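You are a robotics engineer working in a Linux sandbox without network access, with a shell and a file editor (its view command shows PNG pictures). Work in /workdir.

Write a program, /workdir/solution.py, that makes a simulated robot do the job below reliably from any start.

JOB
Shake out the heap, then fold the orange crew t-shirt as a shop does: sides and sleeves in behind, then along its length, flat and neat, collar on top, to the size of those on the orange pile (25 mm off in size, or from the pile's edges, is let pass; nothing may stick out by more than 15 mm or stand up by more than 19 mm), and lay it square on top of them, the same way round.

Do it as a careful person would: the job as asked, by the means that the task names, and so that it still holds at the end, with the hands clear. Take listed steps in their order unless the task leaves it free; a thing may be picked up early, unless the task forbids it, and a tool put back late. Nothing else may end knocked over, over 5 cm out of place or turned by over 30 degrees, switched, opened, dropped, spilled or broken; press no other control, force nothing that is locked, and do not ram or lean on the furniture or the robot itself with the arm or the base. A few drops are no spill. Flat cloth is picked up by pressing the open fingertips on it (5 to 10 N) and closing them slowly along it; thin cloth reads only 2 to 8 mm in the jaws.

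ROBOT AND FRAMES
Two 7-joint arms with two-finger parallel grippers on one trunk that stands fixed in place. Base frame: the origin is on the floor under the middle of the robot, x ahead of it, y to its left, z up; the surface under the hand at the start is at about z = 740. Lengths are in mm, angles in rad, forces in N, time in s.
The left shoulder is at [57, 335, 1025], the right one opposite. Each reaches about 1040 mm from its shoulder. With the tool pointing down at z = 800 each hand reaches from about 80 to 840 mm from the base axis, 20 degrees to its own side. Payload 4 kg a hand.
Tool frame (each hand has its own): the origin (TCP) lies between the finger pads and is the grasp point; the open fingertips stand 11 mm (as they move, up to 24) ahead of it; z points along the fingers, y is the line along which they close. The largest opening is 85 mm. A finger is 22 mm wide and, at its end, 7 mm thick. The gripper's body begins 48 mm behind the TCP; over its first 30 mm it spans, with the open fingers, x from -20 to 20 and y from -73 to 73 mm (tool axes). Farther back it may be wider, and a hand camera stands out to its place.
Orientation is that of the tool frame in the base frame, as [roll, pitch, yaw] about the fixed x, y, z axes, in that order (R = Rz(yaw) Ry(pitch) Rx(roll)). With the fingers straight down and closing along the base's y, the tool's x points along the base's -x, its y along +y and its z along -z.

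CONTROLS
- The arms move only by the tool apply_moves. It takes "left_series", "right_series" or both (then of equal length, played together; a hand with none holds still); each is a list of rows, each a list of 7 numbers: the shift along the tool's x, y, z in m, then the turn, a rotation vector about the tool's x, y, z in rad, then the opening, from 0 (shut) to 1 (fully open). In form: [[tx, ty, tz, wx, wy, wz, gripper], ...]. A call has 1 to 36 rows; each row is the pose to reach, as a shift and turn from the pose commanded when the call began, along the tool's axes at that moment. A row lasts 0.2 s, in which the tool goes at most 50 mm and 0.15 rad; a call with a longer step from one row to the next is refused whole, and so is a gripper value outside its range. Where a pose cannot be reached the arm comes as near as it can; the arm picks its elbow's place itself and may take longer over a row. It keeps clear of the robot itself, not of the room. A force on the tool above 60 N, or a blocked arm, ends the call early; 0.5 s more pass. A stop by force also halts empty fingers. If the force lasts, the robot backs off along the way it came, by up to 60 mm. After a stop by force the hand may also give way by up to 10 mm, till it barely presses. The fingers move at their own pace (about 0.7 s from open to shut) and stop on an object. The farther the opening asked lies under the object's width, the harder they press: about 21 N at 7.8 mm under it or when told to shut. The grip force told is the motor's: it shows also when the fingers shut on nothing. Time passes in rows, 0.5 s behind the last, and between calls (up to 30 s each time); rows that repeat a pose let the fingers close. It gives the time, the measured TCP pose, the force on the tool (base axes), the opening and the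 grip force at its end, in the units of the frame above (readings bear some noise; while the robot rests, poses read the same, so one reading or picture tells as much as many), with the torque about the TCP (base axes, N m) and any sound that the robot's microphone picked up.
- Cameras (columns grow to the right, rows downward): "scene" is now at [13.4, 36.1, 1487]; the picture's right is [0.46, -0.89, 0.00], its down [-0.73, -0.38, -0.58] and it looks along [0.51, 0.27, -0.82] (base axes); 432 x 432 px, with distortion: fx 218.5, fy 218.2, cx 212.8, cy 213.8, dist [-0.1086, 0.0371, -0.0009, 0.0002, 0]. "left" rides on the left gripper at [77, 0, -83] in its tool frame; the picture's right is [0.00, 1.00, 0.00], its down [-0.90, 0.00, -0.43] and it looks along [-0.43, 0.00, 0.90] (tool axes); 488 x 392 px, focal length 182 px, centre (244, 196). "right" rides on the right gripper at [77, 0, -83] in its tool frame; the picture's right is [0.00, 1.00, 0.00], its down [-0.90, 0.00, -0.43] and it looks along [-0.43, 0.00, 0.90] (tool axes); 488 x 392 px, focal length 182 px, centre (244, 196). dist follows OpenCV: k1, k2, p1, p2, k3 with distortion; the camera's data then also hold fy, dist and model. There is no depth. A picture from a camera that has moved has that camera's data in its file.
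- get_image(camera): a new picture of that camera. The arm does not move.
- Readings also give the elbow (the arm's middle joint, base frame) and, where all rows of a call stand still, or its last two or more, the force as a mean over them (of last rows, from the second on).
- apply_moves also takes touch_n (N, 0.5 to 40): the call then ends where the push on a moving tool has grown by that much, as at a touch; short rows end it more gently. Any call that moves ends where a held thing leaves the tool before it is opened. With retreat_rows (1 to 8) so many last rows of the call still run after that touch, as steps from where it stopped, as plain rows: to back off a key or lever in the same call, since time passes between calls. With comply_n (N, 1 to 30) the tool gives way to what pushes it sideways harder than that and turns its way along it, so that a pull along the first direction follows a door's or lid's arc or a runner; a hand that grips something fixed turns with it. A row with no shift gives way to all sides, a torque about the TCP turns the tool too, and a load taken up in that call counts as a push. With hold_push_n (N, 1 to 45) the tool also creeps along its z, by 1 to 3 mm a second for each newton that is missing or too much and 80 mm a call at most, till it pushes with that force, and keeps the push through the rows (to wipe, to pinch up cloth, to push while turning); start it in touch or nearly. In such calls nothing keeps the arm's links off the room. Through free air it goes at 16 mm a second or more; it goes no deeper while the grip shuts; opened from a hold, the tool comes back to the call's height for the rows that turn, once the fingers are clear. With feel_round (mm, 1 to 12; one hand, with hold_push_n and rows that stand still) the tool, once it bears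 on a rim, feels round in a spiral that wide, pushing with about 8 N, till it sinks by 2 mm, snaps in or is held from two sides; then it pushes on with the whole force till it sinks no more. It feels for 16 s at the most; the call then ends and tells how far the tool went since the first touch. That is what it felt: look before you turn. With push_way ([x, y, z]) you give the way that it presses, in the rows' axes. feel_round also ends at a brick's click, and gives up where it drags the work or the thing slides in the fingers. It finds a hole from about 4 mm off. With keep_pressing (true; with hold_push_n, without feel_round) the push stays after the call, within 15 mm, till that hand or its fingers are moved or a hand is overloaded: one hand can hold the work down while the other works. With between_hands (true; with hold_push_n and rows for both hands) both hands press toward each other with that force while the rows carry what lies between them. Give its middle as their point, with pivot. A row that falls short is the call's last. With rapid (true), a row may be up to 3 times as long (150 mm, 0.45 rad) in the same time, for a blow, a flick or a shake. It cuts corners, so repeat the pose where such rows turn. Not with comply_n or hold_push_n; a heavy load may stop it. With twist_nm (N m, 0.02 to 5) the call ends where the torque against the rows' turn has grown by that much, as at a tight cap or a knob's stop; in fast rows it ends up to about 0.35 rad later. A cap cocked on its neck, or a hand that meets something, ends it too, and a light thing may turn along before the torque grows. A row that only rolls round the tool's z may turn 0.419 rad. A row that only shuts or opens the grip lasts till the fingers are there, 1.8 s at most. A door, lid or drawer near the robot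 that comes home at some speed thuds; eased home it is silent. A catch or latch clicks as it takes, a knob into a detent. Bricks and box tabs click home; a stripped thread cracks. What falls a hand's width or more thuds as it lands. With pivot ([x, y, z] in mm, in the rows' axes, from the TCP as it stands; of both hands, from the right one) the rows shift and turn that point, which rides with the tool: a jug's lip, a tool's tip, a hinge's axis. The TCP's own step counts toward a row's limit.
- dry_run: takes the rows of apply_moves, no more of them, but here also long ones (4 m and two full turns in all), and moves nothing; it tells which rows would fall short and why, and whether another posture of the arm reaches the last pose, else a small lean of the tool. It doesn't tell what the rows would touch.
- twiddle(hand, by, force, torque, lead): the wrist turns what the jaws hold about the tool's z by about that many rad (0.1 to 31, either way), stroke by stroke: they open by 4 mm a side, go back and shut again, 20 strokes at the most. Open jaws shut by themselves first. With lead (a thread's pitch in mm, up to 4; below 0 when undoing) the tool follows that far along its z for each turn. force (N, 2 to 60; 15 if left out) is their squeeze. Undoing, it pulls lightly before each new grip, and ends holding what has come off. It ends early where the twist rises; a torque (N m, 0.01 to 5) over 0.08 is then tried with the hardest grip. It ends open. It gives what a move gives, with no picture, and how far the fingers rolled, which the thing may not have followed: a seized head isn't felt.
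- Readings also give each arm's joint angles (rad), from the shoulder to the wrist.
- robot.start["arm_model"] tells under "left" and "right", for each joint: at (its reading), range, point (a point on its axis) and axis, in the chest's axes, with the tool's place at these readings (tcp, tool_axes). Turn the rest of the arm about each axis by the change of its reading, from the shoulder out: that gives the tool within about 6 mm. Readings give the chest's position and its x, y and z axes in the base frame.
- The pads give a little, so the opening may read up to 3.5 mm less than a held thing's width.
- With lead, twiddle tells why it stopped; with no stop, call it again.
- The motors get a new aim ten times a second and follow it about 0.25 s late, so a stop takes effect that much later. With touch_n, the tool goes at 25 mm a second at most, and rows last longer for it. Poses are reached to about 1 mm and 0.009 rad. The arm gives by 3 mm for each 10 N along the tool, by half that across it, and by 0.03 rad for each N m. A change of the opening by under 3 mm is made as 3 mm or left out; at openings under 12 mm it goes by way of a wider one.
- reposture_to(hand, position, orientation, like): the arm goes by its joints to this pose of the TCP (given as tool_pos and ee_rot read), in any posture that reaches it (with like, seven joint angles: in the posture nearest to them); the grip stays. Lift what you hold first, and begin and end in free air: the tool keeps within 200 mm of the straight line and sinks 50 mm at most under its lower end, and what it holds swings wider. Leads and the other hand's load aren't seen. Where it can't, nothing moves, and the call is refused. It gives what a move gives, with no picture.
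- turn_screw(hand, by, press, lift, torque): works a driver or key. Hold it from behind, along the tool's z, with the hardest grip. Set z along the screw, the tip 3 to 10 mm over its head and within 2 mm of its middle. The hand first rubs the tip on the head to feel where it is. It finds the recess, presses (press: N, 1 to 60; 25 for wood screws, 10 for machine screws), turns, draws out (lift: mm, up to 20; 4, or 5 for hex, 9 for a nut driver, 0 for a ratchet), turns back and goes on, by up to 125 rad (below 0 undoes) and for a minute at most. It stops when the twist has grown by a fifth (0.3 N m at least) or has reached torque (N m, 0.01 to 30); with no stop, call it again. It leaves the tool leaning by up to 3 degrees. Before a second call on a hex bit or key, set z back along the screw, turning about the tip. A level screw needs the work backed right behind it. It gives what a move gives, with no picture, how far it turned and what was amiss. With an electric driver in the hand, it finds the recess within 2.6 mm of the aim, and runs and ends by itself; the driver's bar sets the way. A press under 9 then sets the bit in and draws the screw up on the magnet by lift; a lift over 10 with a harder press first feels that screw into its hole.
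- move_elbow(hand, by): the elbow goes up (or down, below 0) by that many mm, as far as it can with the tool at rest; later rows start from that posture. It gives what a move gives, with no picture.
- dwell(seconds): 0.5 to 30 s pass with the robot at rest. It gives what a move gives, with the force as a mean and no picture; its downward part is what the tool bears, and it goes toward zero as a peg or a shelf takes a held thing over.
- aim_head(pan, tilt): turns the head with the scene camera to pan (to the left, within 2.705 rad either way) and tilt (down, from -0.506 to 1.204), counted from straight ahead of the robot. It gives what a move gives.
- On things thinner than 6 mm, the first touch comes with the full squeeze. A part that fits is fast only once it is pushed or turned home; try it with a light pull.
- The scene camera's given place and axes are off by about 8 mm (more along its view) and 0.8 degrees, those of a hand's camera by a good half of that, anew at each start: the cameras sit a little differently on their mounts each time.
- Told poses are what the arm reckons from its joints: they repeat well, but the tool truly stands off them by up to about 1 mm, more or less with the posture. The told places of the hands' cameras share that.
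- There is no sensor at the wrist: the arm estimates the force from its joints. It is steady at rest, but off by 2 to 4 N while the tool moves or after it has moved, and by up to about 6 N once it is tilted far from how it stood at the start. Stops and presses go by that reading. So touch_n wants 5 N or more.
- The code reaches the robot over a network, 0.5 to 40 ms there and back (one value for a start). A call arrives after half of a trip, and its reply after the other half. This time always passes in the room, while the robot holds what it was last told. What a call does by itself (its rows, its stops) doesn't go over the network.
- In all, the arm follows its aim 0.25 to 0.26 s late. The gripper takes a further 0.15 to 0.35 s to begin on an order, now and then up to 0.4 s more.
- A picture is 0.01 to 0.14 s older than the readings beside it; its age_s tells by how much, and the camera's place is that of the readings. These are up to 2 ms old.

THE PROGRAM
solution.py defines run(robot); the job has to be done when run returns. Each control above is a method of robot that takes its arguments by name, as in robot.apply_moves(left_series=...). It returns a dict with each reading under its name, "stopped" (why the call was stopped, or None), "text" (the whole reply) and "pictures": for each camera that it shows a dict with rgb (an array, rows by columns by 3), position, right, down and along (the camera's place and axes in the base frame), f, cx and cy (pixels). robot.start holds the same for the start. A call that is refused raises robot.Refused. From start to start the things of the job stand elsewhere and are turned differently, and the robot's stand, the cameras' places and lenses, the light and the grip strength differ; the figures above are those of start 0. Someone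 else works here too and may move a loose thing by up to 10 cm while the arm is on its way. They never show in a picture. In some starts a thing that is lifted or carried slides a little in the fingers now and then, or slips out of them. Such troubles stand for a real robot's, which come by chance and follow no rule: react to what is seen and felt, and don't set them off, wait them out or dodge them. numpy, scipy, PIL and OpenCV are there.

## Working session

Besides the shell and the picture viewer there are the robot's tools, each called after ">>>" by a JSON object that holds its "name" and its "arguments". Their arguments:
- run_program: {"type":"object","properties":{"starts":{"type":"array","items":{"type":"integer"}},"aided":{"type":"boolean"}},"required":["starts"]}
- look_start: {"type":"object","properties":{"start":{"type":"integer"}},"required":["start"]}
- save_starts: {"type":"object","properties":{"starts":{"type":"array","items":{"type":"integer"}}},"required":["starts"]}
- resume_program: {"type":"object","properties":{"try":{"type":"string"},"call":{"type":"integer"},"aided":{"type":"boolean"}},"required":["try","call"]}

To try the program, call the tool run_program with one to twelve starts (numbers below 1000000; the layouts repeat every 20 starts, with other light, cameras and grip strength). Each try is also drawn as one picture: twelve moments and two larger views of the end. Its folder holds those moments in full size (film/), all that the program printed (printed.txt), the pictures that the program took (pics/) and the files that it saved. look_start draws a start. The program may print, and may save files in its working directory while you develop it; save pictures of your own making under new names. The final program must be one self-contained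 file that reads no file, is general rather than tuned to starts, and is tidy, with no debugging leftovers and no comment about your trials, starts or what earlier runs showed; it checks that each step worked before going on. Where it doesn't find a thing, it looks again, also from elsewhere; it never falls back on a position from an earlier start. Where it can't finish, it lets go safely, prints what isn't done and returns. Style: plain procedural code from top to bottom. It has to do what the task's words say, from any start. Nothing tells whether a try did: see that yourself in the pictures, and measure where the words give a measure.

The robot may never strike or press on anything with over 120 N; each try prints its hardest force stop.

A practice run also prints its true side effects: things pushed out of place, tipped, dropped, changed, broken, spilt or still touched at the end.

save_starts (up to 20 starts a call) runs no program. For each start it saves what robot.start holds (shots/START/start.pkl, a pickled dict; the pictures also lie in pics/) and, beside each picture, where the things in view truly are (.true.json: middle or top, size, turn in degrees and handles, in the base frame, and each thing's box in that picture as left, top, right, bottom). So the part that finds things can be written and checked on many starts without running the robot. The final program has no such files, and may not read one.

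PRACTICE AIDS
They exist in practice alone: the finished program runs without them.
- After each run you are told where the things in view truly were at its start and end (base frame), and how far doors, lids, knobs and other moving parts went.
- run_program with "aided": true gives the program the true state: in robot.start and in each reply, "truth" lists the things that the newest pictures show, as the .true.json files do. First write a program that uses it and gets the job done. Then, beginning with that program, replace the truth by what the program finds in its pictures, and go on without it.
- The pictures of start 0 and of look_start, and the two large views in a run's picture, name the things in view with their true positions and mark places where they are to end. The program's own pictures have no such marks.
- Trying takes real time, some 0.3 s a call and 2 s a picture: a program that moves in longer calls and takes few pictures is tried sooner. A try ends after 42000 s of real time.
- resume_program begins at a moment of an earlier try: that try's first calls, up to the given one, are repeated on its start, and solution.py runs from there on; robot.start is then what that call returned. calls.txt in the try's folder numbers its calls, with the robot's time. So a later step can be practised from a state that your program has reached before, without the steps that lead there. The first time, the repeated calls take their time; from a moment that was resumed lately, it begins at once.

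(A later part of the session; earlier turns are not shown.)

```bash
cd /workdir; cat sim/mock.py sim/cloth.py sim/pins.py sim/kin.py loc.sh pr.sh
```

```text
import numpy as np, cv2, pickle, sys, os, time, json, copy
sys.path[:0]=['/workdir/sim','/workdir/tools']
from scipy.spatial.transform import Rotation as Rot
from PIL import Image
import cloth, kin, vz
from cloth import K, v4, BOX, BT, fingers, tipz
H=('left','right'); DT=0.025
class Refused(Exception): pass
def tube(a,b,r,n=8):
    d=(b-a)/np.linalg.norm(b-a); u=np.cross(d,[.3,.5,.81]); u/=np.linalg.norm(u); w=np.cross(d,u); t=np.arange(n)*2*np.pi/n
    ring=np.cos(t)[:,None]*u+np.sin(t)[:,None]*w; m=7
    P=np.vstack([a-d*r+ring*r*.4]+[a+(b-a)*k/(m-3)+ring*r for k in range(m-2)]+[b+d*r+ring*r*.4])
    return P,np.array([[[j*n+i,j*n+(i+1)%n,j*n+n+i],[j*n+(i+1)%n,j*n+n+(i+1)%n,j*n+n+i]] for j in range(m-1) for i in range(n)]).reshape(-1,3)
def texture(g):
    T=np.ones((2,800,1000),np.float32); t=np.zeros((800,1000),np.uint8); cv2.putText(t,'GUTTER CREW',(408,int(800-g['neck'][1]+g.get('pr',215))),0,.85,255,4); T[0]-=t/255*.65
    for s,d in enumerate((g['fd'],g['bd'])):
        t=np.zeros((800,1000),np.uint8); cv2.ellipse(t,(500,int(800-g['neck'][1])),(int(g['neck'][0])+10,int(d)+10),0,0,180,255,22); T[s]-=t/255*.15; T[s,778:781]*=.7
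    return T
class Robot:
    Refused=Refused
    def __init__(s,seed,out,aided=False,par=None,state=None):
        s.rng=r=np.random.default_rng(seed); s.out=out; os.makedirs(out+'/pics',exist_ok=True); s.aided=aided; s.n=0; s.t=0.; s.active=0.; s.frames=[]; s.minc={}; s.maxF=0
        st=pickle.load(open(f'/workdir/shots/{seed%20}/start.pkl','rb')); s.c=c=cloth.Cloth(par={**cloth.PAR,**(par or {})}); s.tex=texture(c.geo); s.slip=(par or {}).get('slip',0)
        s.head=list(st['head pan, tilt']); s.sc={k:v for k,v in st['pictures']['scene'].items() if k!='rgb'}; s.a={}
        for h in H:
            q=np.array(st[h+'_joint angles']); p,R,_,_=kin.fk(h,q); pc=st['pictures'][h]; p0=np.array(st[h+'_tool_pos']); R0=Rot.from_euler('xyz',st[h+'_ee_rot']).as_matrix()
            s.a[h]=dict(q=q,p=p,R=R,cp=p.copy(),cR=R.copy(),f=[(p.copy(),R.copy())]*2,w=85.,g=85.,pin=None,F=np.zeros(3),sq=0.,stall=False,
                        mount=(R0.T@(pc['position']-p0),R0.T@np.stack([pc['right'],pc['down'],pc['along']],1)))
        s.err={k:(r.normal(0,e/1.7,3),Rot.from_rotvec(r.normal(0,np.radians(e/10)/1.7,3)).as_matrix()) for k,e in(('scene',8),('left',4.5),('right',4.5))}
        s.gain=r.uniform(.7,1.1)*r.uniform(.93,1.07,3)
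        piles=[(588,-189,-91),(668,-250,-77),(656,-302,-75),(614,-313,-90),(578,-208,-86),(616,-203,-93),(514,-189,-105),(574,-299,-86),(650,-230,-82),(619,-314,-88),(545,-185,-103),(640,-280,-90),(746,-200,-100),(677,-324,-83),(570,-188,-100),(530,-201,-91),(555,-248,-102),(576,-252,-78),(549,-217,-83),(630,-250,-88)]
        x,y,a=piles[seed%20]; a=np.radians(a+90); s.pile=(np.array([x,y]),a); c.box[8:12]=[x/1000,y/1000,np.cos(a),np.sin(a)]
        s.quiet=0; s.sync(True)
        if isinstance(state,np.ndarray): c.x[:c.nc]=state; s.quiet=99
        elif state is not None: state(c,r)
        else: s.heap(seed)
        s.start=s.reply(None,['scene','left','right']); s.start['arm_model']=st['arm_model']
    def heap(s,seed):
        c=s.c; f=f'/workdir/sim/heaps/{c.nc}_{seed%40}.npy'; r=np.random.default_rng(seed%40)
        if not os.path.exists(f):
            c.flat(np.array([600,330]),r.uniform(0,6.3),z=1450); i=r.integers(c.nc); c.x[:c.nc,:2]+=[.46,.25]-c.x[i,:2]; c.w[i]=0; c.par[5]=4; c.step(600); c.par[5]=c.P['damp']
            for k in range(140): c.v[i]=[.15*np.cos(k/9),.15*np.sin(k/9),-.19,0]; c.step(10)
            c.w[i]=c.w0[i]; c.step(600); c.x[:c.nc,:2]+=[.46,.25]-c.x[:c.nc,:2].mean(0); c.step(100); os.makedirs('/workdir/sim/heaps',exist_ok=True); np.save(f,c.x[:c.nc])
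        c.x[:c.nc]=np.load(f); c.v[:]=0; s.quiet=99
    def sync(s,jump=False):
        c=s.c; cap=[]
        for k,h in enumerate(H):
            a=s.a[h]; sl=slice(c.nc+32*k,c.nc+32*k+32); X=(fingers(a['w'])@a['R'].T+a['p'])/1000
            if a.get('ghost',-9)>s.t-DT*1.5:
                L=(c.x[:c.nc,:3]*1000-a['p'])@a['R']
                if a['w']<30 or((np.abs(L[:,0])<22)&(np.abs(np.abs(L[:,1])-a['w']/2-8)<20)&(L[:,2]<tipz(a['w'])-6)&(L[:,2]>-60)).any(): a['ghost']=s.t+.05
                c.x[sl,:3]=X+(2 if a['ghost']>s.t else 0); c.v[sl]=0
            elif jump: c.x[sl,:3]=X; c.v[sl]=0
            else: c.v[sl,:3]=(X-c.x[sl,:3])/DT
            if a['pin'] is not None and not jump: i,L=a['pin']; c.v[i,:3]=((L@a['R'].T+a['p'])/1000-c.x[i,:3])/DT
            for p,q,r in kin.caps(h,a['q'])[:5]: cap+=[[*(p/1000),r/1000],[*((q-p)/1000),0]]
        c.cap=np.array(cap); c.ncap=len(cap)//2
    def support(s,P):
        c=s.c; z=740.; d=P[:2]-s.pile[0]; a=s.pile[1]
        if abs(d@[np.cos(a),np.sin(a)])<186 and abs(d@[-np.sin(a),np.cos(a)])<143: z=779.
        if P[0]<245 or P[1]>790: return 0.
        if P[2]>z+45: return z
        X=c.x[c.tr][:,:,:3]*1000-P; cr=X[:,:,0]*np.roll(X[:,:,1],1,1)-X[:,:,1]*np.roll(X[:,:,0],1,1); zz=X[:,:,2].mean(1)
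        n=int((((cr>0).all(1)|(cr<0).all(1))&(zz<6)&(zz>z-P[2]-5)).sum()); th=c.par[1]*1000
        return z+(th*(.5+n*.8) if n else 0)
    def tick(s,aims):
        c=s.c; s.t+=DT
        for k,h in enumerate(H):
            a=s.a[h]; p,R=aims[h]
            for j in range(2):
                fp,fR=a['f'][j]; p=fp+(p-fp)*.19; R=fR@Rot.from_rotvec(Rot.from_matrix(fR.T@R).as_rotvec()*.19).as_matrix(); a['f']=[(p,R) if i==j else a['f'][i] for i in range(2)]
            if a['g']>a['w']+.5:
                a['w']=min(a['g'],a['w']+121*DT); a['stall']=False
                if a['pin'] is not None: c.w[a['pin'][0]]=c.w0[0]; a['pin']=None; a['ghost']=s.t+.2
            elif a['g']<a['w']-.1 and not a['stall']:
                if a['sq']<2.5 or a['w']>40: a['w']=max(a['g'],a['w']-(121 if a['w']>25 else 60)*DT)
                if a['w']<=40 and(a['sq']>=2.5 or a['w']<3): a['stall']=True; s.pin(h)
            if a['pin'] is not None and s.slip and s.rng.random()<s.slip*DT: c.w[a['pin'][0]]=c.w0[0]; a['pin']=None; a['ghost']=s.t+.2; a['w']=14.; a['g0']=a['g']; a['g']=14.; a['ts']=s.t; print('  [mock] slip',h)
            if 'ts' in a and s.t>a['ts']+1: a.pop('ts'); a['g']=min(a['g'],a['g0']); a['stall']=False
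            a['F']=np.zeros(3)
            if p[2]<850:
                t=tipz(a['w']); tips=np.array([[x,sy*(a['w']/2+y),t] for sy in(-1,1) for x,y in((-11,0),(11,0),(-11,7),(11,7))])@R.T+p
                pen=max(s.support(T)-T[2] for T in(tips[np.argmin(tips[:4,2])],tips[4+np.argmin(tips[4:,2])]))
                if pen>0: p=p+[0,0,pen]; a['F'][2]=pen*3.3; s.maxF=max(s.maxF,pen*3.3)
            if np.abs(p-a['p']).max()>.02 or np.abs(R-a['R']).max()>1e-4:
                q=kin.ik(h,a['q'],p,R,4); d=q-a['q']; a['q']=a['q']+d*min(1,2.5*DT/(np.abs(d).max()+1e-9)); a['p'],a['R'],_,_=kin.fk(h,a['q'])
        X=c.x[:c.nc,:3]*1000; near=min(np.linalg.norm(X-s.a[h]['p'],axis=1).min() for h in H)<90
        if near or s.quiet<12:
            s.sync(); c.out[:]=0; c.step(10); s.active+=DT; s.quiet=s.quiet+1 if np.quantile(np.abs(c.v[:c.nc]).max(1),.98)<.008 and not near else 0
            for k,h in enumerate(H): y=s.a[h]['R'][:,1]; s.a[h]['sq']=min(-c.out[2*k,:3]@y,c.out[2*k+1,:3]@y)/50/2.5e-7
        else: s.sync(True)
        if round(s.t/DT)%8==0:
            for k,v in kin.clearance(s.a['left']['q'],s.a['right']['q']).items():
                if v<s.minc.get(k,(1e9,))[0]: s.minc[k]=(round(v),round(s.t,1))
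        if round(s.t/DT)%20==0: s.frames.append((s.t,(c.x[:c.nc,:3]*1000).astype(np.float32),{h:(s.a[h]['q'].copy(),s.a[h]['w']) for h in H}))
    def pin(s,h):
        c=s.c; a=s.a[h]; L=(c.x[:c.nc,:3]*1000-a['p'])@a['R']; t=tipz(a['w']); e=c.ed[:c.ne]; ids=[]
        for u in np.linspace(0,1,7):
            Q=L[e[:,0]]*(1-u)+L[e[:,1]]*u; ok=(np.abs(Q[:,0])<11)&(np.abs(Q[:,1])<a['w']/2+3)&(Q[:,2]<t-1)&(Q[:,2]>t-38); ids+=list(e[ok,int(u>.5)])
        i=np.array([k for k in np.unique(ids) if c.w[k]>0],int)
        if len(i): a['pin']=(i,L[i]); c.w[i]=0
        print('  [mock] pin',h,'w %.1f'%a['w'],c.uv[i].round().astype(int).tolist()[:14] if len(i)<15 else (len(i),c.uv[i].min(0).round(),c.uv[i].max(0).round()))
    def aims(s): return {h:(s.a[h]['cp'],s.a[h]['cR']) for h in H}
    def wait(s,T):
        for _ in range(int(round(T/DT))): s.tick(s.aims())
    def apply_moves(s,left_series=None,right_series=None,rapid=False,touch_n=None,hold_push_n=None,push_way=None,keep_pressing=False):
        ser={h:np.array(x,float) for h,x in zip(H,(left_series,right_series)) if x is not None}; n=len(next(iter(ser.values()))); k=3 if rapid else 1; stop=None; rows={}
        for h,x in ser.items():
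            R=Rot.from_rotvec(np.vstack([np.zeros(3),x[:,3:6]])); d=np.diff(np.vstack([np.zeros(3),x[:,:3]]),axis=0); dr=(R[:-1].inv()*R[1:]).as_rotvec(); an=np.linalg.norm(dr,axis=1)
            roll=(np.abs(dr[:,:2]).max(1)<1e-3)&(an<.419)&(np.linalg.norm(d,axis=1)<1e-4)
            if len(x)!=n or not 1<=n<=36 or np.linalg.norm(d,axis=1).max()>.05*k+1e-6 or ((an>.15*k+1e-6)&~roll).any() or x[:,6].min()<0 or x[:,6].max()>1 or(rapid and hold_push_n): raise Refused(f'bad rows {h} {len(x)} {np.linalg.norm(d,axis=1).max()} {an.max()}')
            a=s.a[h]; rows[h]=[(a['cp']+a['cR']@r[:3]*1000,a['cR']@Rot.from_rotvec(r[3:6]).as_matrix(),r[6]*85) for r in x]
        off={h:np.zeros(3) for h in ser}; F0={h:s.a[h]['F'][2] for h in ser}; way={h:s.a[h]['cR']@np.array(push_way if push_way is not None else[0,0,1.]) for h in ser}
        for i in range(n):
            fr={h:(s.a[h]['cp']-off[h],s.a[h]['cR']) for h in ser}; dist=max(np.linalg.norm(rows[h][i][0]-fr[h][0]) for h in ser); ang=max(np.abs(rows[h][i][1]-fr[h][1]).max() for h in ser)
            grip=any(abs(rows[h][i][2]-s.a[h]['g'])>1 for h in ser)and dist<.1 and ang<1e-3; m=int(max(.2,dist/25 if touch_n else 0)/DT+.5); j=0
            for h in ser:
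                if 'ts' not in s.a[h]: s.a[h]['g']=rows[h][i][2]
            while j<m or(grip and j<72 and(j<14 or any(abs(s.a[h]['w']-s.a[h]['g'])>.6 and not s.a[h]['stall'] for h in ser))):
                j+=1; t=min(1,j/m)
                for h in ser:
                    a=s.a[h]
                    if hold_push_n:
                        e=hold_push_n-a['F'][2]; v=max(16,2*e) if a['F'][2]==0 else 2*e
                        if a['g']<a['w']-.6 and not a['stall']: v=min(v,0)*3
                        off[h]=off[h]+way[h]*v*DT
                    a['cp']=fr[h][0]+(rows[h][i][0]-fr[h][0])*t+off[h]; a['cR']=fr[h][1]@Rot.from_rotvec(Rot.from_matrix(fr[h][1].T@rows[h][i][1]).as_rotvec()*t).as_matrix()
                s.tick(s.aims())
                if any(s.a[h]['F'][2]-F0[h]>(touch_n or 60) for h in ser): stop='touch' if touch_n else 'force'; break
            if stop:
                for h in ser: s.a[h]['cp']=s.a[h]['p']-[0,0,2.]
                break
        s.wait(.5)
        for h in ser:
            a=s.a[h]; e=np.linalg.norm(a['cp']-a['p']); er=Rot.from_matrix(a['cR'].T@a['R']).magnitude()
            if (e>6 and a['F'][2]==0) or er>.05: print('  [mock] SHORT',h,round(e),round(er,2),a['cp'].round(),a['q'].round(2)); a['cp'],a['cR']=a['p'].copy(),a['R'].copy()
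        return s.reply(stop)
    def dwell(s,seconds): s.wait(seconds); return s.reply(None)
    def aim_head(s,pan,tilt): d=max(abs(pan-s.head[0]),abs(tilt-s.head[1])); s.head=[pan,tilt]; s.wait(.6+d*1.5); return s.reply(None)
    def get_image(s,camera): return s.reply(None,[camera])
    def camera(s,cam):
        if cam=='scene':
            p,t=s.head; f=np.array([np.cos(p),np.sin(p),0]); r=np.array([np.sin(p),-np.cos(p),0]); al=f*np.cos(t)-np.array([0,0,np.sin(t)]); dn=np.cross(al,r)
            return {**s.sc,'position':np.array([-56.5,0,1555.7])+al*101.4-dn*24.7,'right':r,'down':dn,'along':al}
        a=s.a[cam]; A=a['R']@a['mount'][1]; return dict(position=a['p']+a['R']@a['mount'][0],right=A[:,0],down=A[:,1],along=A[:,2],f=181.7,cx=244.,cy=196.)
    def render(s,p,W,Hh,X=None,arms=None):
        c=s.c; X=c.x[:c.nc,:3]*1000 if X is None else X; arms=arms or{h:(s.a[h]['q'],s.a[h]['w']) for h in H}
        u,v=np.meshgrid(np.arange(W),np.arange(Hh)); x=(u-p['cx'])/p['f']; y=(v-p['cy'])/p.get('fy',p['f'])
        if p.get('dist') is not None: q=cv2.undistortPoints(np.stack([x,y],-1).reshape(-1,1,2),np.eye(3),np.array(p['dist'])).reshape(Hh,W,2); x,y=q[...,0],q[...,1]
        D=p['along']+x[...,None]*p['right']+y[...,None]*p['down']; o=p['position']; t=(740-o[2])/np.minimum(D[...,2],-1e-6); P=o+D*t[...,None]
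        tab=(t>0)&(P[...,0]>245)&(P[...,0]<1040)&(P[...,1]<790); zb=np.where(tab,t+1,1e9).ravel(); img=np.where(tab[...,None],[135,140,142],np.where((P[...,0]>1040)[...,None],[175,172,172],[105,98,95])).astype(np.float32).reshape(-1,3)
        ob=np.zeros((W*Hh,4)); ib=np.full(W*Hh,-1,np.int32); parts=[]
        def draw(V,T,at,id0):
            z=(V-o)@p['along']; uv=vz.project(p,V); bad=(z<12)|(np.linalg.norm(V-o,axis=1)>z*(2.2 if 'dist' in p else 9)); K.raster(v4(np.c_[np.nan_to_num(uv),np.where(bad,-1,z)]),at,np.ascontiguousarray(T,np.int32),len(T),W,Hh,zb,ob,ib,id0)
        N=np.cross(X[c.tr[:,1]]-X[c.tr[:,0]],X[c.tr[:,2]]-X[c.tr[:,0]]); N/=np.linalg.norm(N,axis=1)[:,None]+1e-9; sg=np.sign(((o-X[c.tr[:,0]])*N).sum(1)); lit=(N*sg[:,None])@np.array([-.3,.2,.93])
        draw(X,c.tr,v4(np.concatenate([c.uv[c.tr][:,:,:2],np.repeat((.72+.28*lit)[:,None,None],3,1),np.repeat(((c.side+0.)+(sg<0)*2)[:,None,None],3,1)],2).reshape(-1,4)),0)
        a=s.pile[1]; f=np.array([np.cos(a),np.sin(a)]); r=np.array([f[1],-f[0]]); g=c.geo; L=g['neck'][1]
        for z in (745,755,765,772,779):
            U=np.array([[0,L-186],[-143,L-372],[143,L-372],[143,L-25],[85,L],[0,L-15],[-85,L],[-143,L-25]],float); T=np.array([[0,i,i%7+1] for i in range(1,8)]); sh=0 if z>760 else 16
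            draw(np.c_[s.pile[0]+U[:,:1]*r+(U[:,1:]-L+186+sh)*f,np.full(8,z)],T,v4(np.c_[U[T.ravel()],np.full(21,1 if z==779 else .6)]),0)
        for h in H:
            q,w=arms[h]; tp,R,_,_=kin.fk(h,q); cp=kin.caps(h,q); F=fingers(w)
            for k in range(4): draw(F[8*k:8*k+8]@R.T+tp,BT,np.zeros((36,4)),100000)
            for sy in(-1,1): draw((BOX*[26,sy*22,45]+[-13,sy*(w/4+22),-95])@R.T+tp,BT,np.zeros((36,4)),100000)
            draw((BOX*[52,76,95]+[-26,-38,-150])@R.T+tp,BT,np.zeros((36,4)),100000)
            for k,(a_,b_,r_) in enumerate(cp[:5]):
                if k==3 or(k in(2,4) and np.linalg.norm(cp[4][0]-o)<70): continue
                V,T=tube(a_,b_,r_); draw(V,T,np.zeros((len(T)*3,4)),200000)
        m=(ib>=0)&(ib<100000); q=ob[m]; sd=np.round(q[:,3]).astype(int); tx=np.where(sd<2,s.tex[sd%2,np.clip(800-q[:,1],0,799).astype(int),np.clip(q[:,0]+500,0,999).astype(int)],.75)
        img[m]=(q[:,2]*tx)[:,None]*[195,108,55]; img[(ib>=100000)]=28; img[ib>=200000]=170
        return np.clip(cv2.GaussianBlur(img.reshape(Hh,W,3),(0,0),.6)*s.gain+s.rng.normal(0,2,(Hh,W,3)),0,255).astype(np.uint8)
    def reply(s,stop,cams=()):
        s.n+=1; r={'stopped':stop,'text':'','clock':round(s.t,1),'pictures':{},'head pan, tilt':list(s.head)}
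        for h in H:
< truncated lines 175-177 >
...']],1); B=A@dR; tr={**p,'position':p['position']+A@dp,'right':B[:,0],'down':B[:,1],'along':B[:,2]}
            p['rgb']=s.render(tr,*((432,432) if cam=='scene' else(488,392))); r['pictures'][cam]=p; f=f'{s.out}/pics/{s.n-1:03d}_{cam}'
            Image.fromarray(p['rgb']).save(f+'.png',compress_level=1); json.dump({k:np.asarray(v).tolist() for k,v in p.items() if k!='rgb'},open(f+'.json','w')); np.save(f+'.npy',(s.c.x[:s.c.nc,:3]*1000).astype(np.float32))
        if s.aided:
            X=s.c.x[:s.c.nc,:3]*1000; k=X[s.c.keys].round().tolist(); r['truth']=[dict(name='orange crew t-shirt',centre=X.mean(0).round().tolist(),top_z=round(X[:,2].max()),own_corners=k[:4],neck=k[4]),dict(name='folded crew t-shirt',centre=[*s.pile[0],769],yaw=np.degrees(s.pile[1])-90,size=[286,372,20])]
        return r
    def film(s,t0=0,t1=1e9,n=24,name='film',cols=6):
        fr=[f for f in s.frames if t0<=f[0]<=t1]; fr=[fr[i] for i in np.linspace(0,len(fr)-1,n).round().astype(int)]; ims=[]
        o=np.array([1750,700,1750.]); al=np.array([480,150,1080])-o; al/=np.linalg.norm(al); r=np.cross(al,[0,0,1]); r/=np.linalg.norm(r)
        for t,X,arms in fr:
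            im=s.render(dict(position=o,right=r,down=np.cross(al,r),along=al,f=300,cx=140,cy=140),280,280,X,arms); cv2.putText(im,'%.1f'%t,(2,12),0,.45,(255,255,0)); ims.append(im)
        Image.fromarray(np.vstack([np.hstack(ims[i:i+cols]) for i in range(0,n,cols)])).save(f'{s.out}/{name}.png')
def go(prog,seed,aided=False,tag='m',par=None,state=None,entry='run'):
    import shutil, traceback, contextlib
    out=f'/workdir/local/{tag}_{seed}'; shutil.rmtree(out,ignore_errors=True); r=Robot(seed,out,aided,par,state); os.chdir(out); g={'__name__':'sol'}; t=time.time()
    with open('printed.txt','w',buffering=1) as f, contextlib.redirect_stdout(f):
        try: exec(compile(open(prog).read(),prog,'exec'),g); g[entry](r)
        except Exception: traceback.print_exc(file=f)
        r.wait(.5); print('END t=%.0f active=%.0f real=%.0f maxF=%.0f'%(r.t,r.active,time.time()-t,r.maxF),r.minc)
    r.film(); pickle.dump(r.frames,open('frames.pkl','wb')); np.save('end.npy',r.c.x[:r.c.nc]); return r
if __name__=='__main__':
    a=sys.argv; kw=dict(x.split('=') for x in a[3:]); par={k:float(kw.pop(k)) for k in list(kw) if k in cloth.PAR or k=='slip'}
    for sd in a[2].split(','): go(os.path.abspath(a[1]) if a[1][0]=='/' else '/workdir/'+a[1],int(sd),par=par,**kw)
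import numpy as np, cv2, os
from scipy.spatial import Delaunay
import jit
K=jit.build(os.path.dirname(os.path.abspath(__file__))+'/kern.py')
GEO=dict(hem=(255,0),pit=(255,415),cuff=(298,392),tip=(365,500),sh=(210,620),neck=(75,672),fd=85,bd=22)
PAR=dict(h=24.,B=8e-6,rho=0.2,th=0.0024,mu_c=0.5,mu_t=0.5,mu_g=1.5,damp=1.2,air=0.25,bd=0.02,comp=0.01)
def seg(a,b,h):
    a,b=np.array(a,float),np.array(b,float); n=max(1,int(round(np.linalg.norm(b-a)/h))); return [a+(b-a)*k/n for k in range(n)]
def mesh(g,h):
    m=lambda p:(-p[0],p[1]); pts=[]; tris=[]; side=[]; idx={}
    for s,dep in ((0,g['fd']),(1,g['bd'])):
        B=[]; nx,ny=g['neck']; na=int(round((np.pi*(nx+dep)/2+20)/h/2))*2
        arc=[np.array([nx*np.cos(t),ny-dep*np.sin(t)]) for t in np.linspace(0,np.pi,na+1)[:-1]]
        R=[g[k] for k in('hem','pit','cuff','tip','sh','neck')]; Lf=[m(p) for p in R[::-1]]
        for i in range(5): B+=[(p,i!=2 or k==0) for k,p in enumerate(seg(R[i],R[i+1],h))]
        B+=[(p,k==0) for k,p in enumerate(arc)]
        for i in range(5): B+=[(p,i!=2 or k==0) for k,p in enumerate(seg(Lf[i],Lf[i+1],h))]
        B+=[(p,k==0) for k,p in enumerate(seg(Lf[-1],R[0],h))]
        poly=np.array([p for p,_ in B],np.float32); P=list(B)
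        for j,y in enumerate(np.arange(h*.866,900,h*.866)):
            for x in np.arange(-30,30)*h+(j%2)*h/2+s*h/2*0:
                if cv2.pointPolygonTest(poly,(float(x),float(y)),True)>.55*h: P.append((np.array([x,y]),False))
        ids=[]
        for p,sh in P:
            k=(round(p[0],2),round(p[1],2),-1 if sh else s)
            if k not in idx: idx[k]=len(pts); pts.append([p[0],p[1],0 if sh else 1-2*s])
            ids.append(idx[k])
        Q=np.array([p for p,_ in P])
        for t in Delaunay(Q).simplices:
            c=Q[t].mean(0)
            if cv2.pointPolygonTest(poly,(float(c[0]),float(c[1])),True)>1: tris.append([ids[k] for k in (t if s==0 else t[::-1])]); side.append(s)
    tris=np.array(tris); side=np.array(side); pts=np.array(pts)
    _,keep=np.unique(np.sort(tris,1),axis=0,return_index=True)
    return pts,tris[np.sort(keep)].astype(np.int32),side[np.sort(keep)]
BOX=np.array([[x,y,z] for x in(0,1) for y in(0,1) for z in(0,1)],float)
BT=np.array([[0,1,3],[0,3,2],[4,6,7],[4,7,5],[0,4,5],[0,5,1],[2,3,7],[2,7,6],[0,2,6],[0,6,4],[1,5,7],[1,7,3]])
def tipz(w): return 11+57*(np.sqrt(1-(0.652-(85-w)/114)**2)-0.758)*13/13.5
def fingers(w):
    t=tipz(w); o=[]
    for s in(-1,1):
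        o.append(BOX*[22,s*7,38]+[-11,s*w/2,t-38]); b=BOX*[24,s*16,40]+[-12,s*(w/2+3),t-78]; o.append(b)
    return np.vstack(o)
def v4(a): a=np.asarray(a,float); return np.ascontiguousarray(np.concatenate([a,np.zeros(a.shape[:-1]+(4-a.shape[-1],))],-1))
def edges(tr): return np.unique(np.sort(np.vstack([tr[:,[0,1]],tr[:,[1,2]],tr[:,[0,2]]]),1),axis=0)
class Cloth:
    def __init__(s,geo=GEO,par=PAR):
        s.geo,s.P=geo,par; s.uv,s.tr,s.side=mesh(geo,par['h']); s.nc=nc=len(s.uv); s.n=n=nc+64; U=s.uv[:,:2]/1000
        gt=np.vstack([BT+nc+8*k for k in range(8)]); s.alltr=np.vstack([s.tr,gt]).astype(np.int32)
        e=edges(s.tr); s.ne=len(e); s.el=np.linalg.norm(U[e[:,0]]-U[e[:,1]],axis=1); s.ed=np.vstack([e,edges(gt)]).astype(np.int32)
        a,b=U[s.tr[:,1]]-U[s.tr[:,0]],U[s.tr[:,2]]-U[s.tr[:,0]]; ar=np.abs(a[:,0]*b[:,1]-a[:,1]*b[:,0])/2
        s.w0=np.r_[np.full(nc,nc/(ar.sum()*par['rho'])),np.zeros(64)]; s.w=s.w0.copy(); adj={}
        for k,t in enumerate(s.tr):
            for i in range(3): adj.setdefault(tuple(sorted((t[i],t[(i+1)%3]))),[]).append((k,t[(i+2)%3]))
        bi=[];bw=[]; cot=lambda a,b:a@b/abs(a[0]*b[1]-a[1]*b[0])
        for (i,j),l in adj.items():
            for p in range(len(l)):
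              for q in range(p):
                if s.side[l[p][0]]!=s.side[l[q][0]]: continue
                c,d=l[p][1],l[q][1]; e0=U[j]-U[i]; c1,c2,c3,c4=cot(e0,U[c]-U[i]),cot(e0,U[d]-U[i]),cot(-e0,U[c]-U[j]),cot(-e0,U[d]-U[j])
                k=np.array([c3+c4,c1+c2,-c1-c3,-c2-c4])*np.sqrt(par['B']/(ar[l[p][0]]+ar[l[q][0]])); mx=np.abs(k).max(); lim=np.sqrt(par['B']/(.866*(par['h']/1000)**2))*2
                bi.append([i,j,c,d]); bw.append(k*min(1,lim/mx))
        s.bi=np.array(bi,np.int32); s.bw=np.array(bw); s.x=np.zeros((n,4)); s.v=np.zeros((n,4)); s.xp=s.x.copy(); s.fo=s.x.copy(); s.x[nc:,:3]=3+np.random.rand(64,3)*.01
        s.grp=np.r_[np.zeros(nc),np.repeat(np.arange(4),16)].astype(np.int32); s.out=np.zeros((8,4))
        s.par=np.array([5e-4,par['th'],par['mu_c'],par['mu_t'],par['mu_g'],par['damp'],.74,par['comp'],1e-4]); s.cap=np.zeros((2,4)); s.ncap=0
        s.box=np.array([[.6425,-.21,1,0,.3975,1.,.74,.70],[9,9,1,0,.186,.143,.779,.7],[0.03,0,1,0,.125,.48,.85,.80]]).ravel()
        s.lo=np.zeros((len(s.ed),4)); s.hi=s.lo.copy(); s.st=np.zeros(16385,np.int32); s.it=np.zeros(600000,np.int32)
        s.ci=np.zeros((60000,4),np.int32); s.cw=np.zeros((60000,4)); s.cn=s.cw.copy(); s.hk=np.zeros(2*262144); s.hn=np.zeros((262144,4)); s.tick=5; s.m=0
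        near=lambda p,sd=0:int(np.argmin(np.linalg.norm(s.uv-[p[0],p[1],sd],axis=1))); g=geo
        s.keys=[near((-g['hem'][0],0)),near(g['hem']),near((-g['tip'][0],g['tip'][1])),near(g['tip']),near((0,g['neck'][1]-g['bd']),-1)]
    def flat(s,c,yaw,up=1,z=745):
        u=s.uv[:,:2]-[0,s.geo['neck'][1]/2]; f=np.array([np.cos(yaw),np.sin(yaw)]); r=np.array([f[1],-f[0]])*up
        s.x[:s.nc,:2]=(c+u[:,:1]*r+u[:,1:]*f)/1000; s.x[:s.nc,2]=(z+up*s.uv[:,2]*1.5)/1000; s.v[:]=0
    def step(s,k=1):
        T=0.004; th=s.par[1]
        for _ in range(k):
            s.tick+=1
            K.grid(s.x,s.v,s.alltr,3,len(s.alltr),th+.001,T,s.lo,s.hi,s.st,s.it)
            m=K.vf(s.x,s.v,s.w,s.n,s.nc,s.alltr,th,T,s.lo,s.hi,s.st,s.it,s.ci,s.cw,s.cn,s.hk,s.hn,s.tick)
            K.grid(s.x,s.v,s.ed,2,len(s.ed),th/2+.0004,T,s.lo,s.hi,s.st,s.it)
            s.m=m=K.ee(m,s.x,s.v,s.w,s.nc,s.ed,th,T,s.lo,s.hi,s.st,s.it,s.ci,s.cw,s.cn,s.hk,s.hn,s.tick)
            K.forces(s.x,s.v,s.fo,s.nc,s.bi,s.bw,len(s.bi),s.P['bd']*.1,s.tr,len(s.tr),s.P['air'])
            for j in range(5): K.sub(s.x,s.v,s.xp,s.w,s.fo,s.n,s.nc,s.ed,s.el,s.ne,m,s.ci,s.cw,s.cn,s.par,s.cap,s.ncap,s.box,s.grp,s.out)
import sys,os,time; sys.path[:0]=['/workdir/sim','/workdir/tools']
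import numpy as np, cv2, cloth, mock
from cloth import K,v4
from PIL import Image
class Sim:
    def __init__(s,**par):
        s.c=c=cloth.Cloth(par={**cloth.PAR,**par}); s.tex=mock.texture(c.geo); s.g={}; s.ims=[]; s.t=0; s.pile=None
    @property
    def X(s): return s.c.x[:s.c.nc,:3]*1000
    def setpile(s,x,y,a): s.c.box[8:12]=[x/1000,y/1000,np.cos(a),np.sin(a)]; s.pile=(x,y,a)
    def node(s,u,v): return int(np.argmin(np.linalg.norm(s.c.uv[:,:2]-[u,v],axis=1)))
    def at(s,u,v): return s.X[s.node(u,v)]
    def grab(s,h,p,r=16,mat=False):
        X=s.X; d=np.linalg.norm((s.c.uv[:,:2] if mat else X[:,:2])-np.array(p[:2]),axis=1); i=np.where(d<max(r,d.min()+5))[0]
        s.g[h]=[i,X[i].mean(0)]; s.c.w[i]=0; return X[i].mean(0)
    def drop(s,*hs):
        for h in hs or list(s.g): s.c.w[s.g.pop(h)[0]]=s.c.w0[0]
    def move(s,speed=250,/,**to):
        T=max(np.linalg.norm(np.array(p)-s.g[h][1]) for h,p in to.items())/speed; n=max(1,int(T/.0025))
        for h,p in to.items(): s.c.v[s.g[h][0],:3]=(np.array(p)-s.g[h][1])/1000/(n*.0025); s.g[h][1]=np.array(p,float)
        s.c.step(n); s.t+=n*.0025
        for h in to: s.c.v[s.g[h][0]]=0
    def wait(s,T): s.c.step(int(T/.0025)); s.t+=T
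    def view(s,o,al,r,f,W,H,X=None,height=False):
        c=s.c; X=s.X if X is None else X; dn=np.cross(al,r); z=(X-o)@al; uv=np.c_[W/2+f*((X-o)@r)/z,H/2+f*((X-o)@dn)/z,z]
        N=np.cross(X[c.tr[:,1]]-X[c.tr[:,0]],X[c.tr[:,2]]-X[c.tr[:,0]]); N/=np.linalg.norm(N,axis=1)[:,None]+1e-9; sg=np.sign(((o-X[c.tr[:,0]])*N).sum(1)); lit=(N*sg[:,None])@(np.array([-.45,.35,.82]))
        zb=np.full(W*H,1e9); ob=np.zeros((W*H,4)); ib=np.full(W*H,-1,np.int32)
        K.raster(v4(uv),v4(np.concatenate([c.uv[c.tr][:,:,:2],np.repeat((.6+.4*lit)[:,None,None],3,1),np.repeat(((c.side+0.)+(sg<0)*2)[:,None,None],3,1)],2).reshape(-1,4)),c.tr,len(c.tr),W,H,zb,ob,ib,0)
        m=ib>=0; q=ob[m]; sd=np.round(q[:,3]).astype(int); tx=np.where(sd<2,s.tex[sd%2,np.clip(800-q[:,1],0,799).astype(int),np.clip(q[:,0]+500,0,999).astype(int)],.7)
        img=np.full((W*H,3),140.); img[m]=(q[:,2]*tx)[:,None]*np.where((sd==0)[:,None],[240,130,60],[225,150,80]); zz=np.where(m,zb,zb[m].max()+3).reshape(H,W).astype(np.float32)
        ao=np.clip(1-np.maximum(zz-cv2.GaussianBlur(zz,(0,0),2.5),0)/12,.5,1)
        return np.clip(img.reshape(H,W,3)*ao[...,None],0,255).astype(np.uint8)
    def top(s,c=(620,200),size=1000,px=330,txt='',X=None,below=False):
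        k=-1 if below else 1
        im=s.view(np.array([c[0],c[1],740+k*1e5]),np.array([0,0,-1.*k]),np.array([0,-1.*k,0]),1e5*px/size,px,px,X); P=lambda p:(int(px/2-k*(p[1]-c[1])*px/size),int(px/2-(p[0]-c[0])*px/size))
        cv2.line(im,P((245,2000)),P((245,-2000)),(60,60,60))
        if s.pile:
            x,y,a=s.pile; f=np.array([np.cos(a),np.sin(a)]); r=np.array([-f[1],f[0]]); cv2.polylines(im,[np.array([P([x,y]+f*u+r*v) for u,v in((186,143),(186,-143),(-186,-143),(-186,143))])],True,(0,0,255))
        for y in getattr(s,'lines',()): cv2.line(im,P((0,y)),P((1200,y)),(0,120,255))
        cv2.putText(im,txt+' zmax %.0f'%((s.X if X is None else X)[:,2].max()-740),(2,12),0,.42,(255,255,0)); s.ims.append(im); return im
    def side(s,o=(-100,200,1500),tgt=(560,200,1100),f=280,px=330,txt=''):
        o=np.array(o,float); al=np.array(tgt)-o; al/=np.linalg.norm(al); r=np.cross(al,[0,0,1]); r/=np.linalg.norm(r); im=s.view(o,al,r,f,px,px); cv2.putText(im,txt,(2,12),0,.42,(255,255,0)); s.ims.append(im)
def sheet(ims,cols,name):
    ims=list(ims)
    while len(ims)%cols: ims.append(ims[0]*0)
    Image.fromarray(np.vstack([np.hstack(ims[i:i+cols]) for i in range(0,len(ims),cols)])).save(f'/workdir/view/{name}.png')
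import numpy as np, pickle
from scipy.spatial.transform import Rotation as Rot
M=pickle.load(open('/workdir/shots/0/start.pkl','rb'))['arm_model']; CH=np.array([0,0,1024.8])
A={h:{k:np.array(M[h][k],float) for k in M[h]} for h in M}
def rv(a,t):
    K=np.array([[0,-a[2],a[1]],[a[2],0,-a[0]],[-a[1],a[0],0]]); return np.eye(3)+np.sin(t)*K+(1-np.cos(t))*K@K
for h in A:
    A[h]['axis']/=np.linalg.norm(A[h]['axis'],axis=1)[:,None]; A[h]['R']=Rot.from_matrix(A[h]['tool_axes'].T).as_matrix()
def fk(h,q):
    m=A[h]; R=np.eye(3); t=CH.copy(); P=[]; X=[]
    for i in range(7):
        P.append(R@m['point'][i]+t); X.append(R@m['axis'][i]); r=rv(m['axis'][i],q[i]-m['at'][i]); t=t+R@(m['point'][i]-r@m['point'][i]); R=R@r
    return R@m['tcp']+t,R@m['R'],np.array(P),np.array(X)
def ik(h,q,p,R,it=12):
    q=q.copy(); lo,hi=A[h]['range'].T
    for k in range(it):
        tp,tR,P,X=fk(h,q); e=np.r_[(p-tp)/300,Rot.from_matrix(R@tR.T).as_rotvec()]
        if np.abs(e).max()<3e-4 and k: break
        J=np.vstack([np.cross(X,tp-P).T/300,X.T]); w=np.ones(7)
        u=(q-(lo+hi)/2)/((hi-lo)/2); g=-0.02*u**7*(k==0); g[3]=0
        for _ in range(3):
            Jw=J*w; Ji=Jw.T@np.linalg.inv(Jw@Jw.T+1e-3*np.eye(6)); dq=w*(Ji@e+g-Ji@(Jw@g))
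            bad=((q+dq>hi)|(q+dq<lo))&(w>0)&((q>hi-1e-6)|(q<lo+1e-6))
            if not bad.any(): break
            w[bad]=0
        q=np.clip(q+dq*min(1,0.3/(np.abs(dq).max()+1e-9)),lo,hi)
    return q
def caps(h,q):
    p,R,P,X=fk(h,q); z=R[:,2]; c=p+R@[65,0,-110.]
    return [(P[1],P[3],50.),(P[3],P[5],45.),(P[5],p-150*z,45.),(p-150*z,p-90*z,40.),(c-30*R[:,1],c+30*R[:,1],24.),(p-60*z-45*R[:,1],p-60*z+45*R[:,1],20.),(p-50*z,p+10*z,14.)]
def segd(a,b,c,d):
    t=np.linspace(0,1,15)[:,None]; P=a+t*(b-a); u=d-c; s=np.clip((P-c)@u/(u@u),0,1)[:,None]
    return np.linalg.norm(P-c-s*u,axis=1).min()
def clearance(ql,qr):
    L,R=caps('left',ql),caps('right',qr); o={}
    o['arms']=min(segd(a,b,c,d)-r-s for a,b,r in L for c,d,s in R)
    o['mast']=min(segd(a,b,np.array([-40,0,850.]),np.array([-20,0,1500.]))-r-60 for a,b,r in L+R)
    o['table']=min([min(a[2],b[2])-r-740 for K in (L,R) for a,b,r in K[1:6]])
    o['wall']=min([1045-max(a[0],b[0])-r for a,b,r in L+R])
    o['self']=min(segd(K[0][0],K[0][1],a,b)-r-50 for K in (L,R) for a,b,r in K[2:])
    return o
#!/bin/bash
# loc.sh seedsA seedsB args...
export OMP_NUM_THREADS=1 OPENBLAS_NUM_THREADS=1; cd /workdir; cp solution.py /tmp/sol_$$.py
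A=$1; B=$2; shift 2
python3 sim/mock.py /tmp/sol_$$.py $A "$@" & python3 sim/mock.py /tmp/sol_$$.py $B "$@"; wait
grep -v "truth {" $1/printed.txt | sed 's/ q\[[^]]*\]//g; s/ F\[0.0, 0.0, 0.0\]//g; s/\.[0-9]\+\([],]\)/\1/g' | cut -c1-${2:-150}
```

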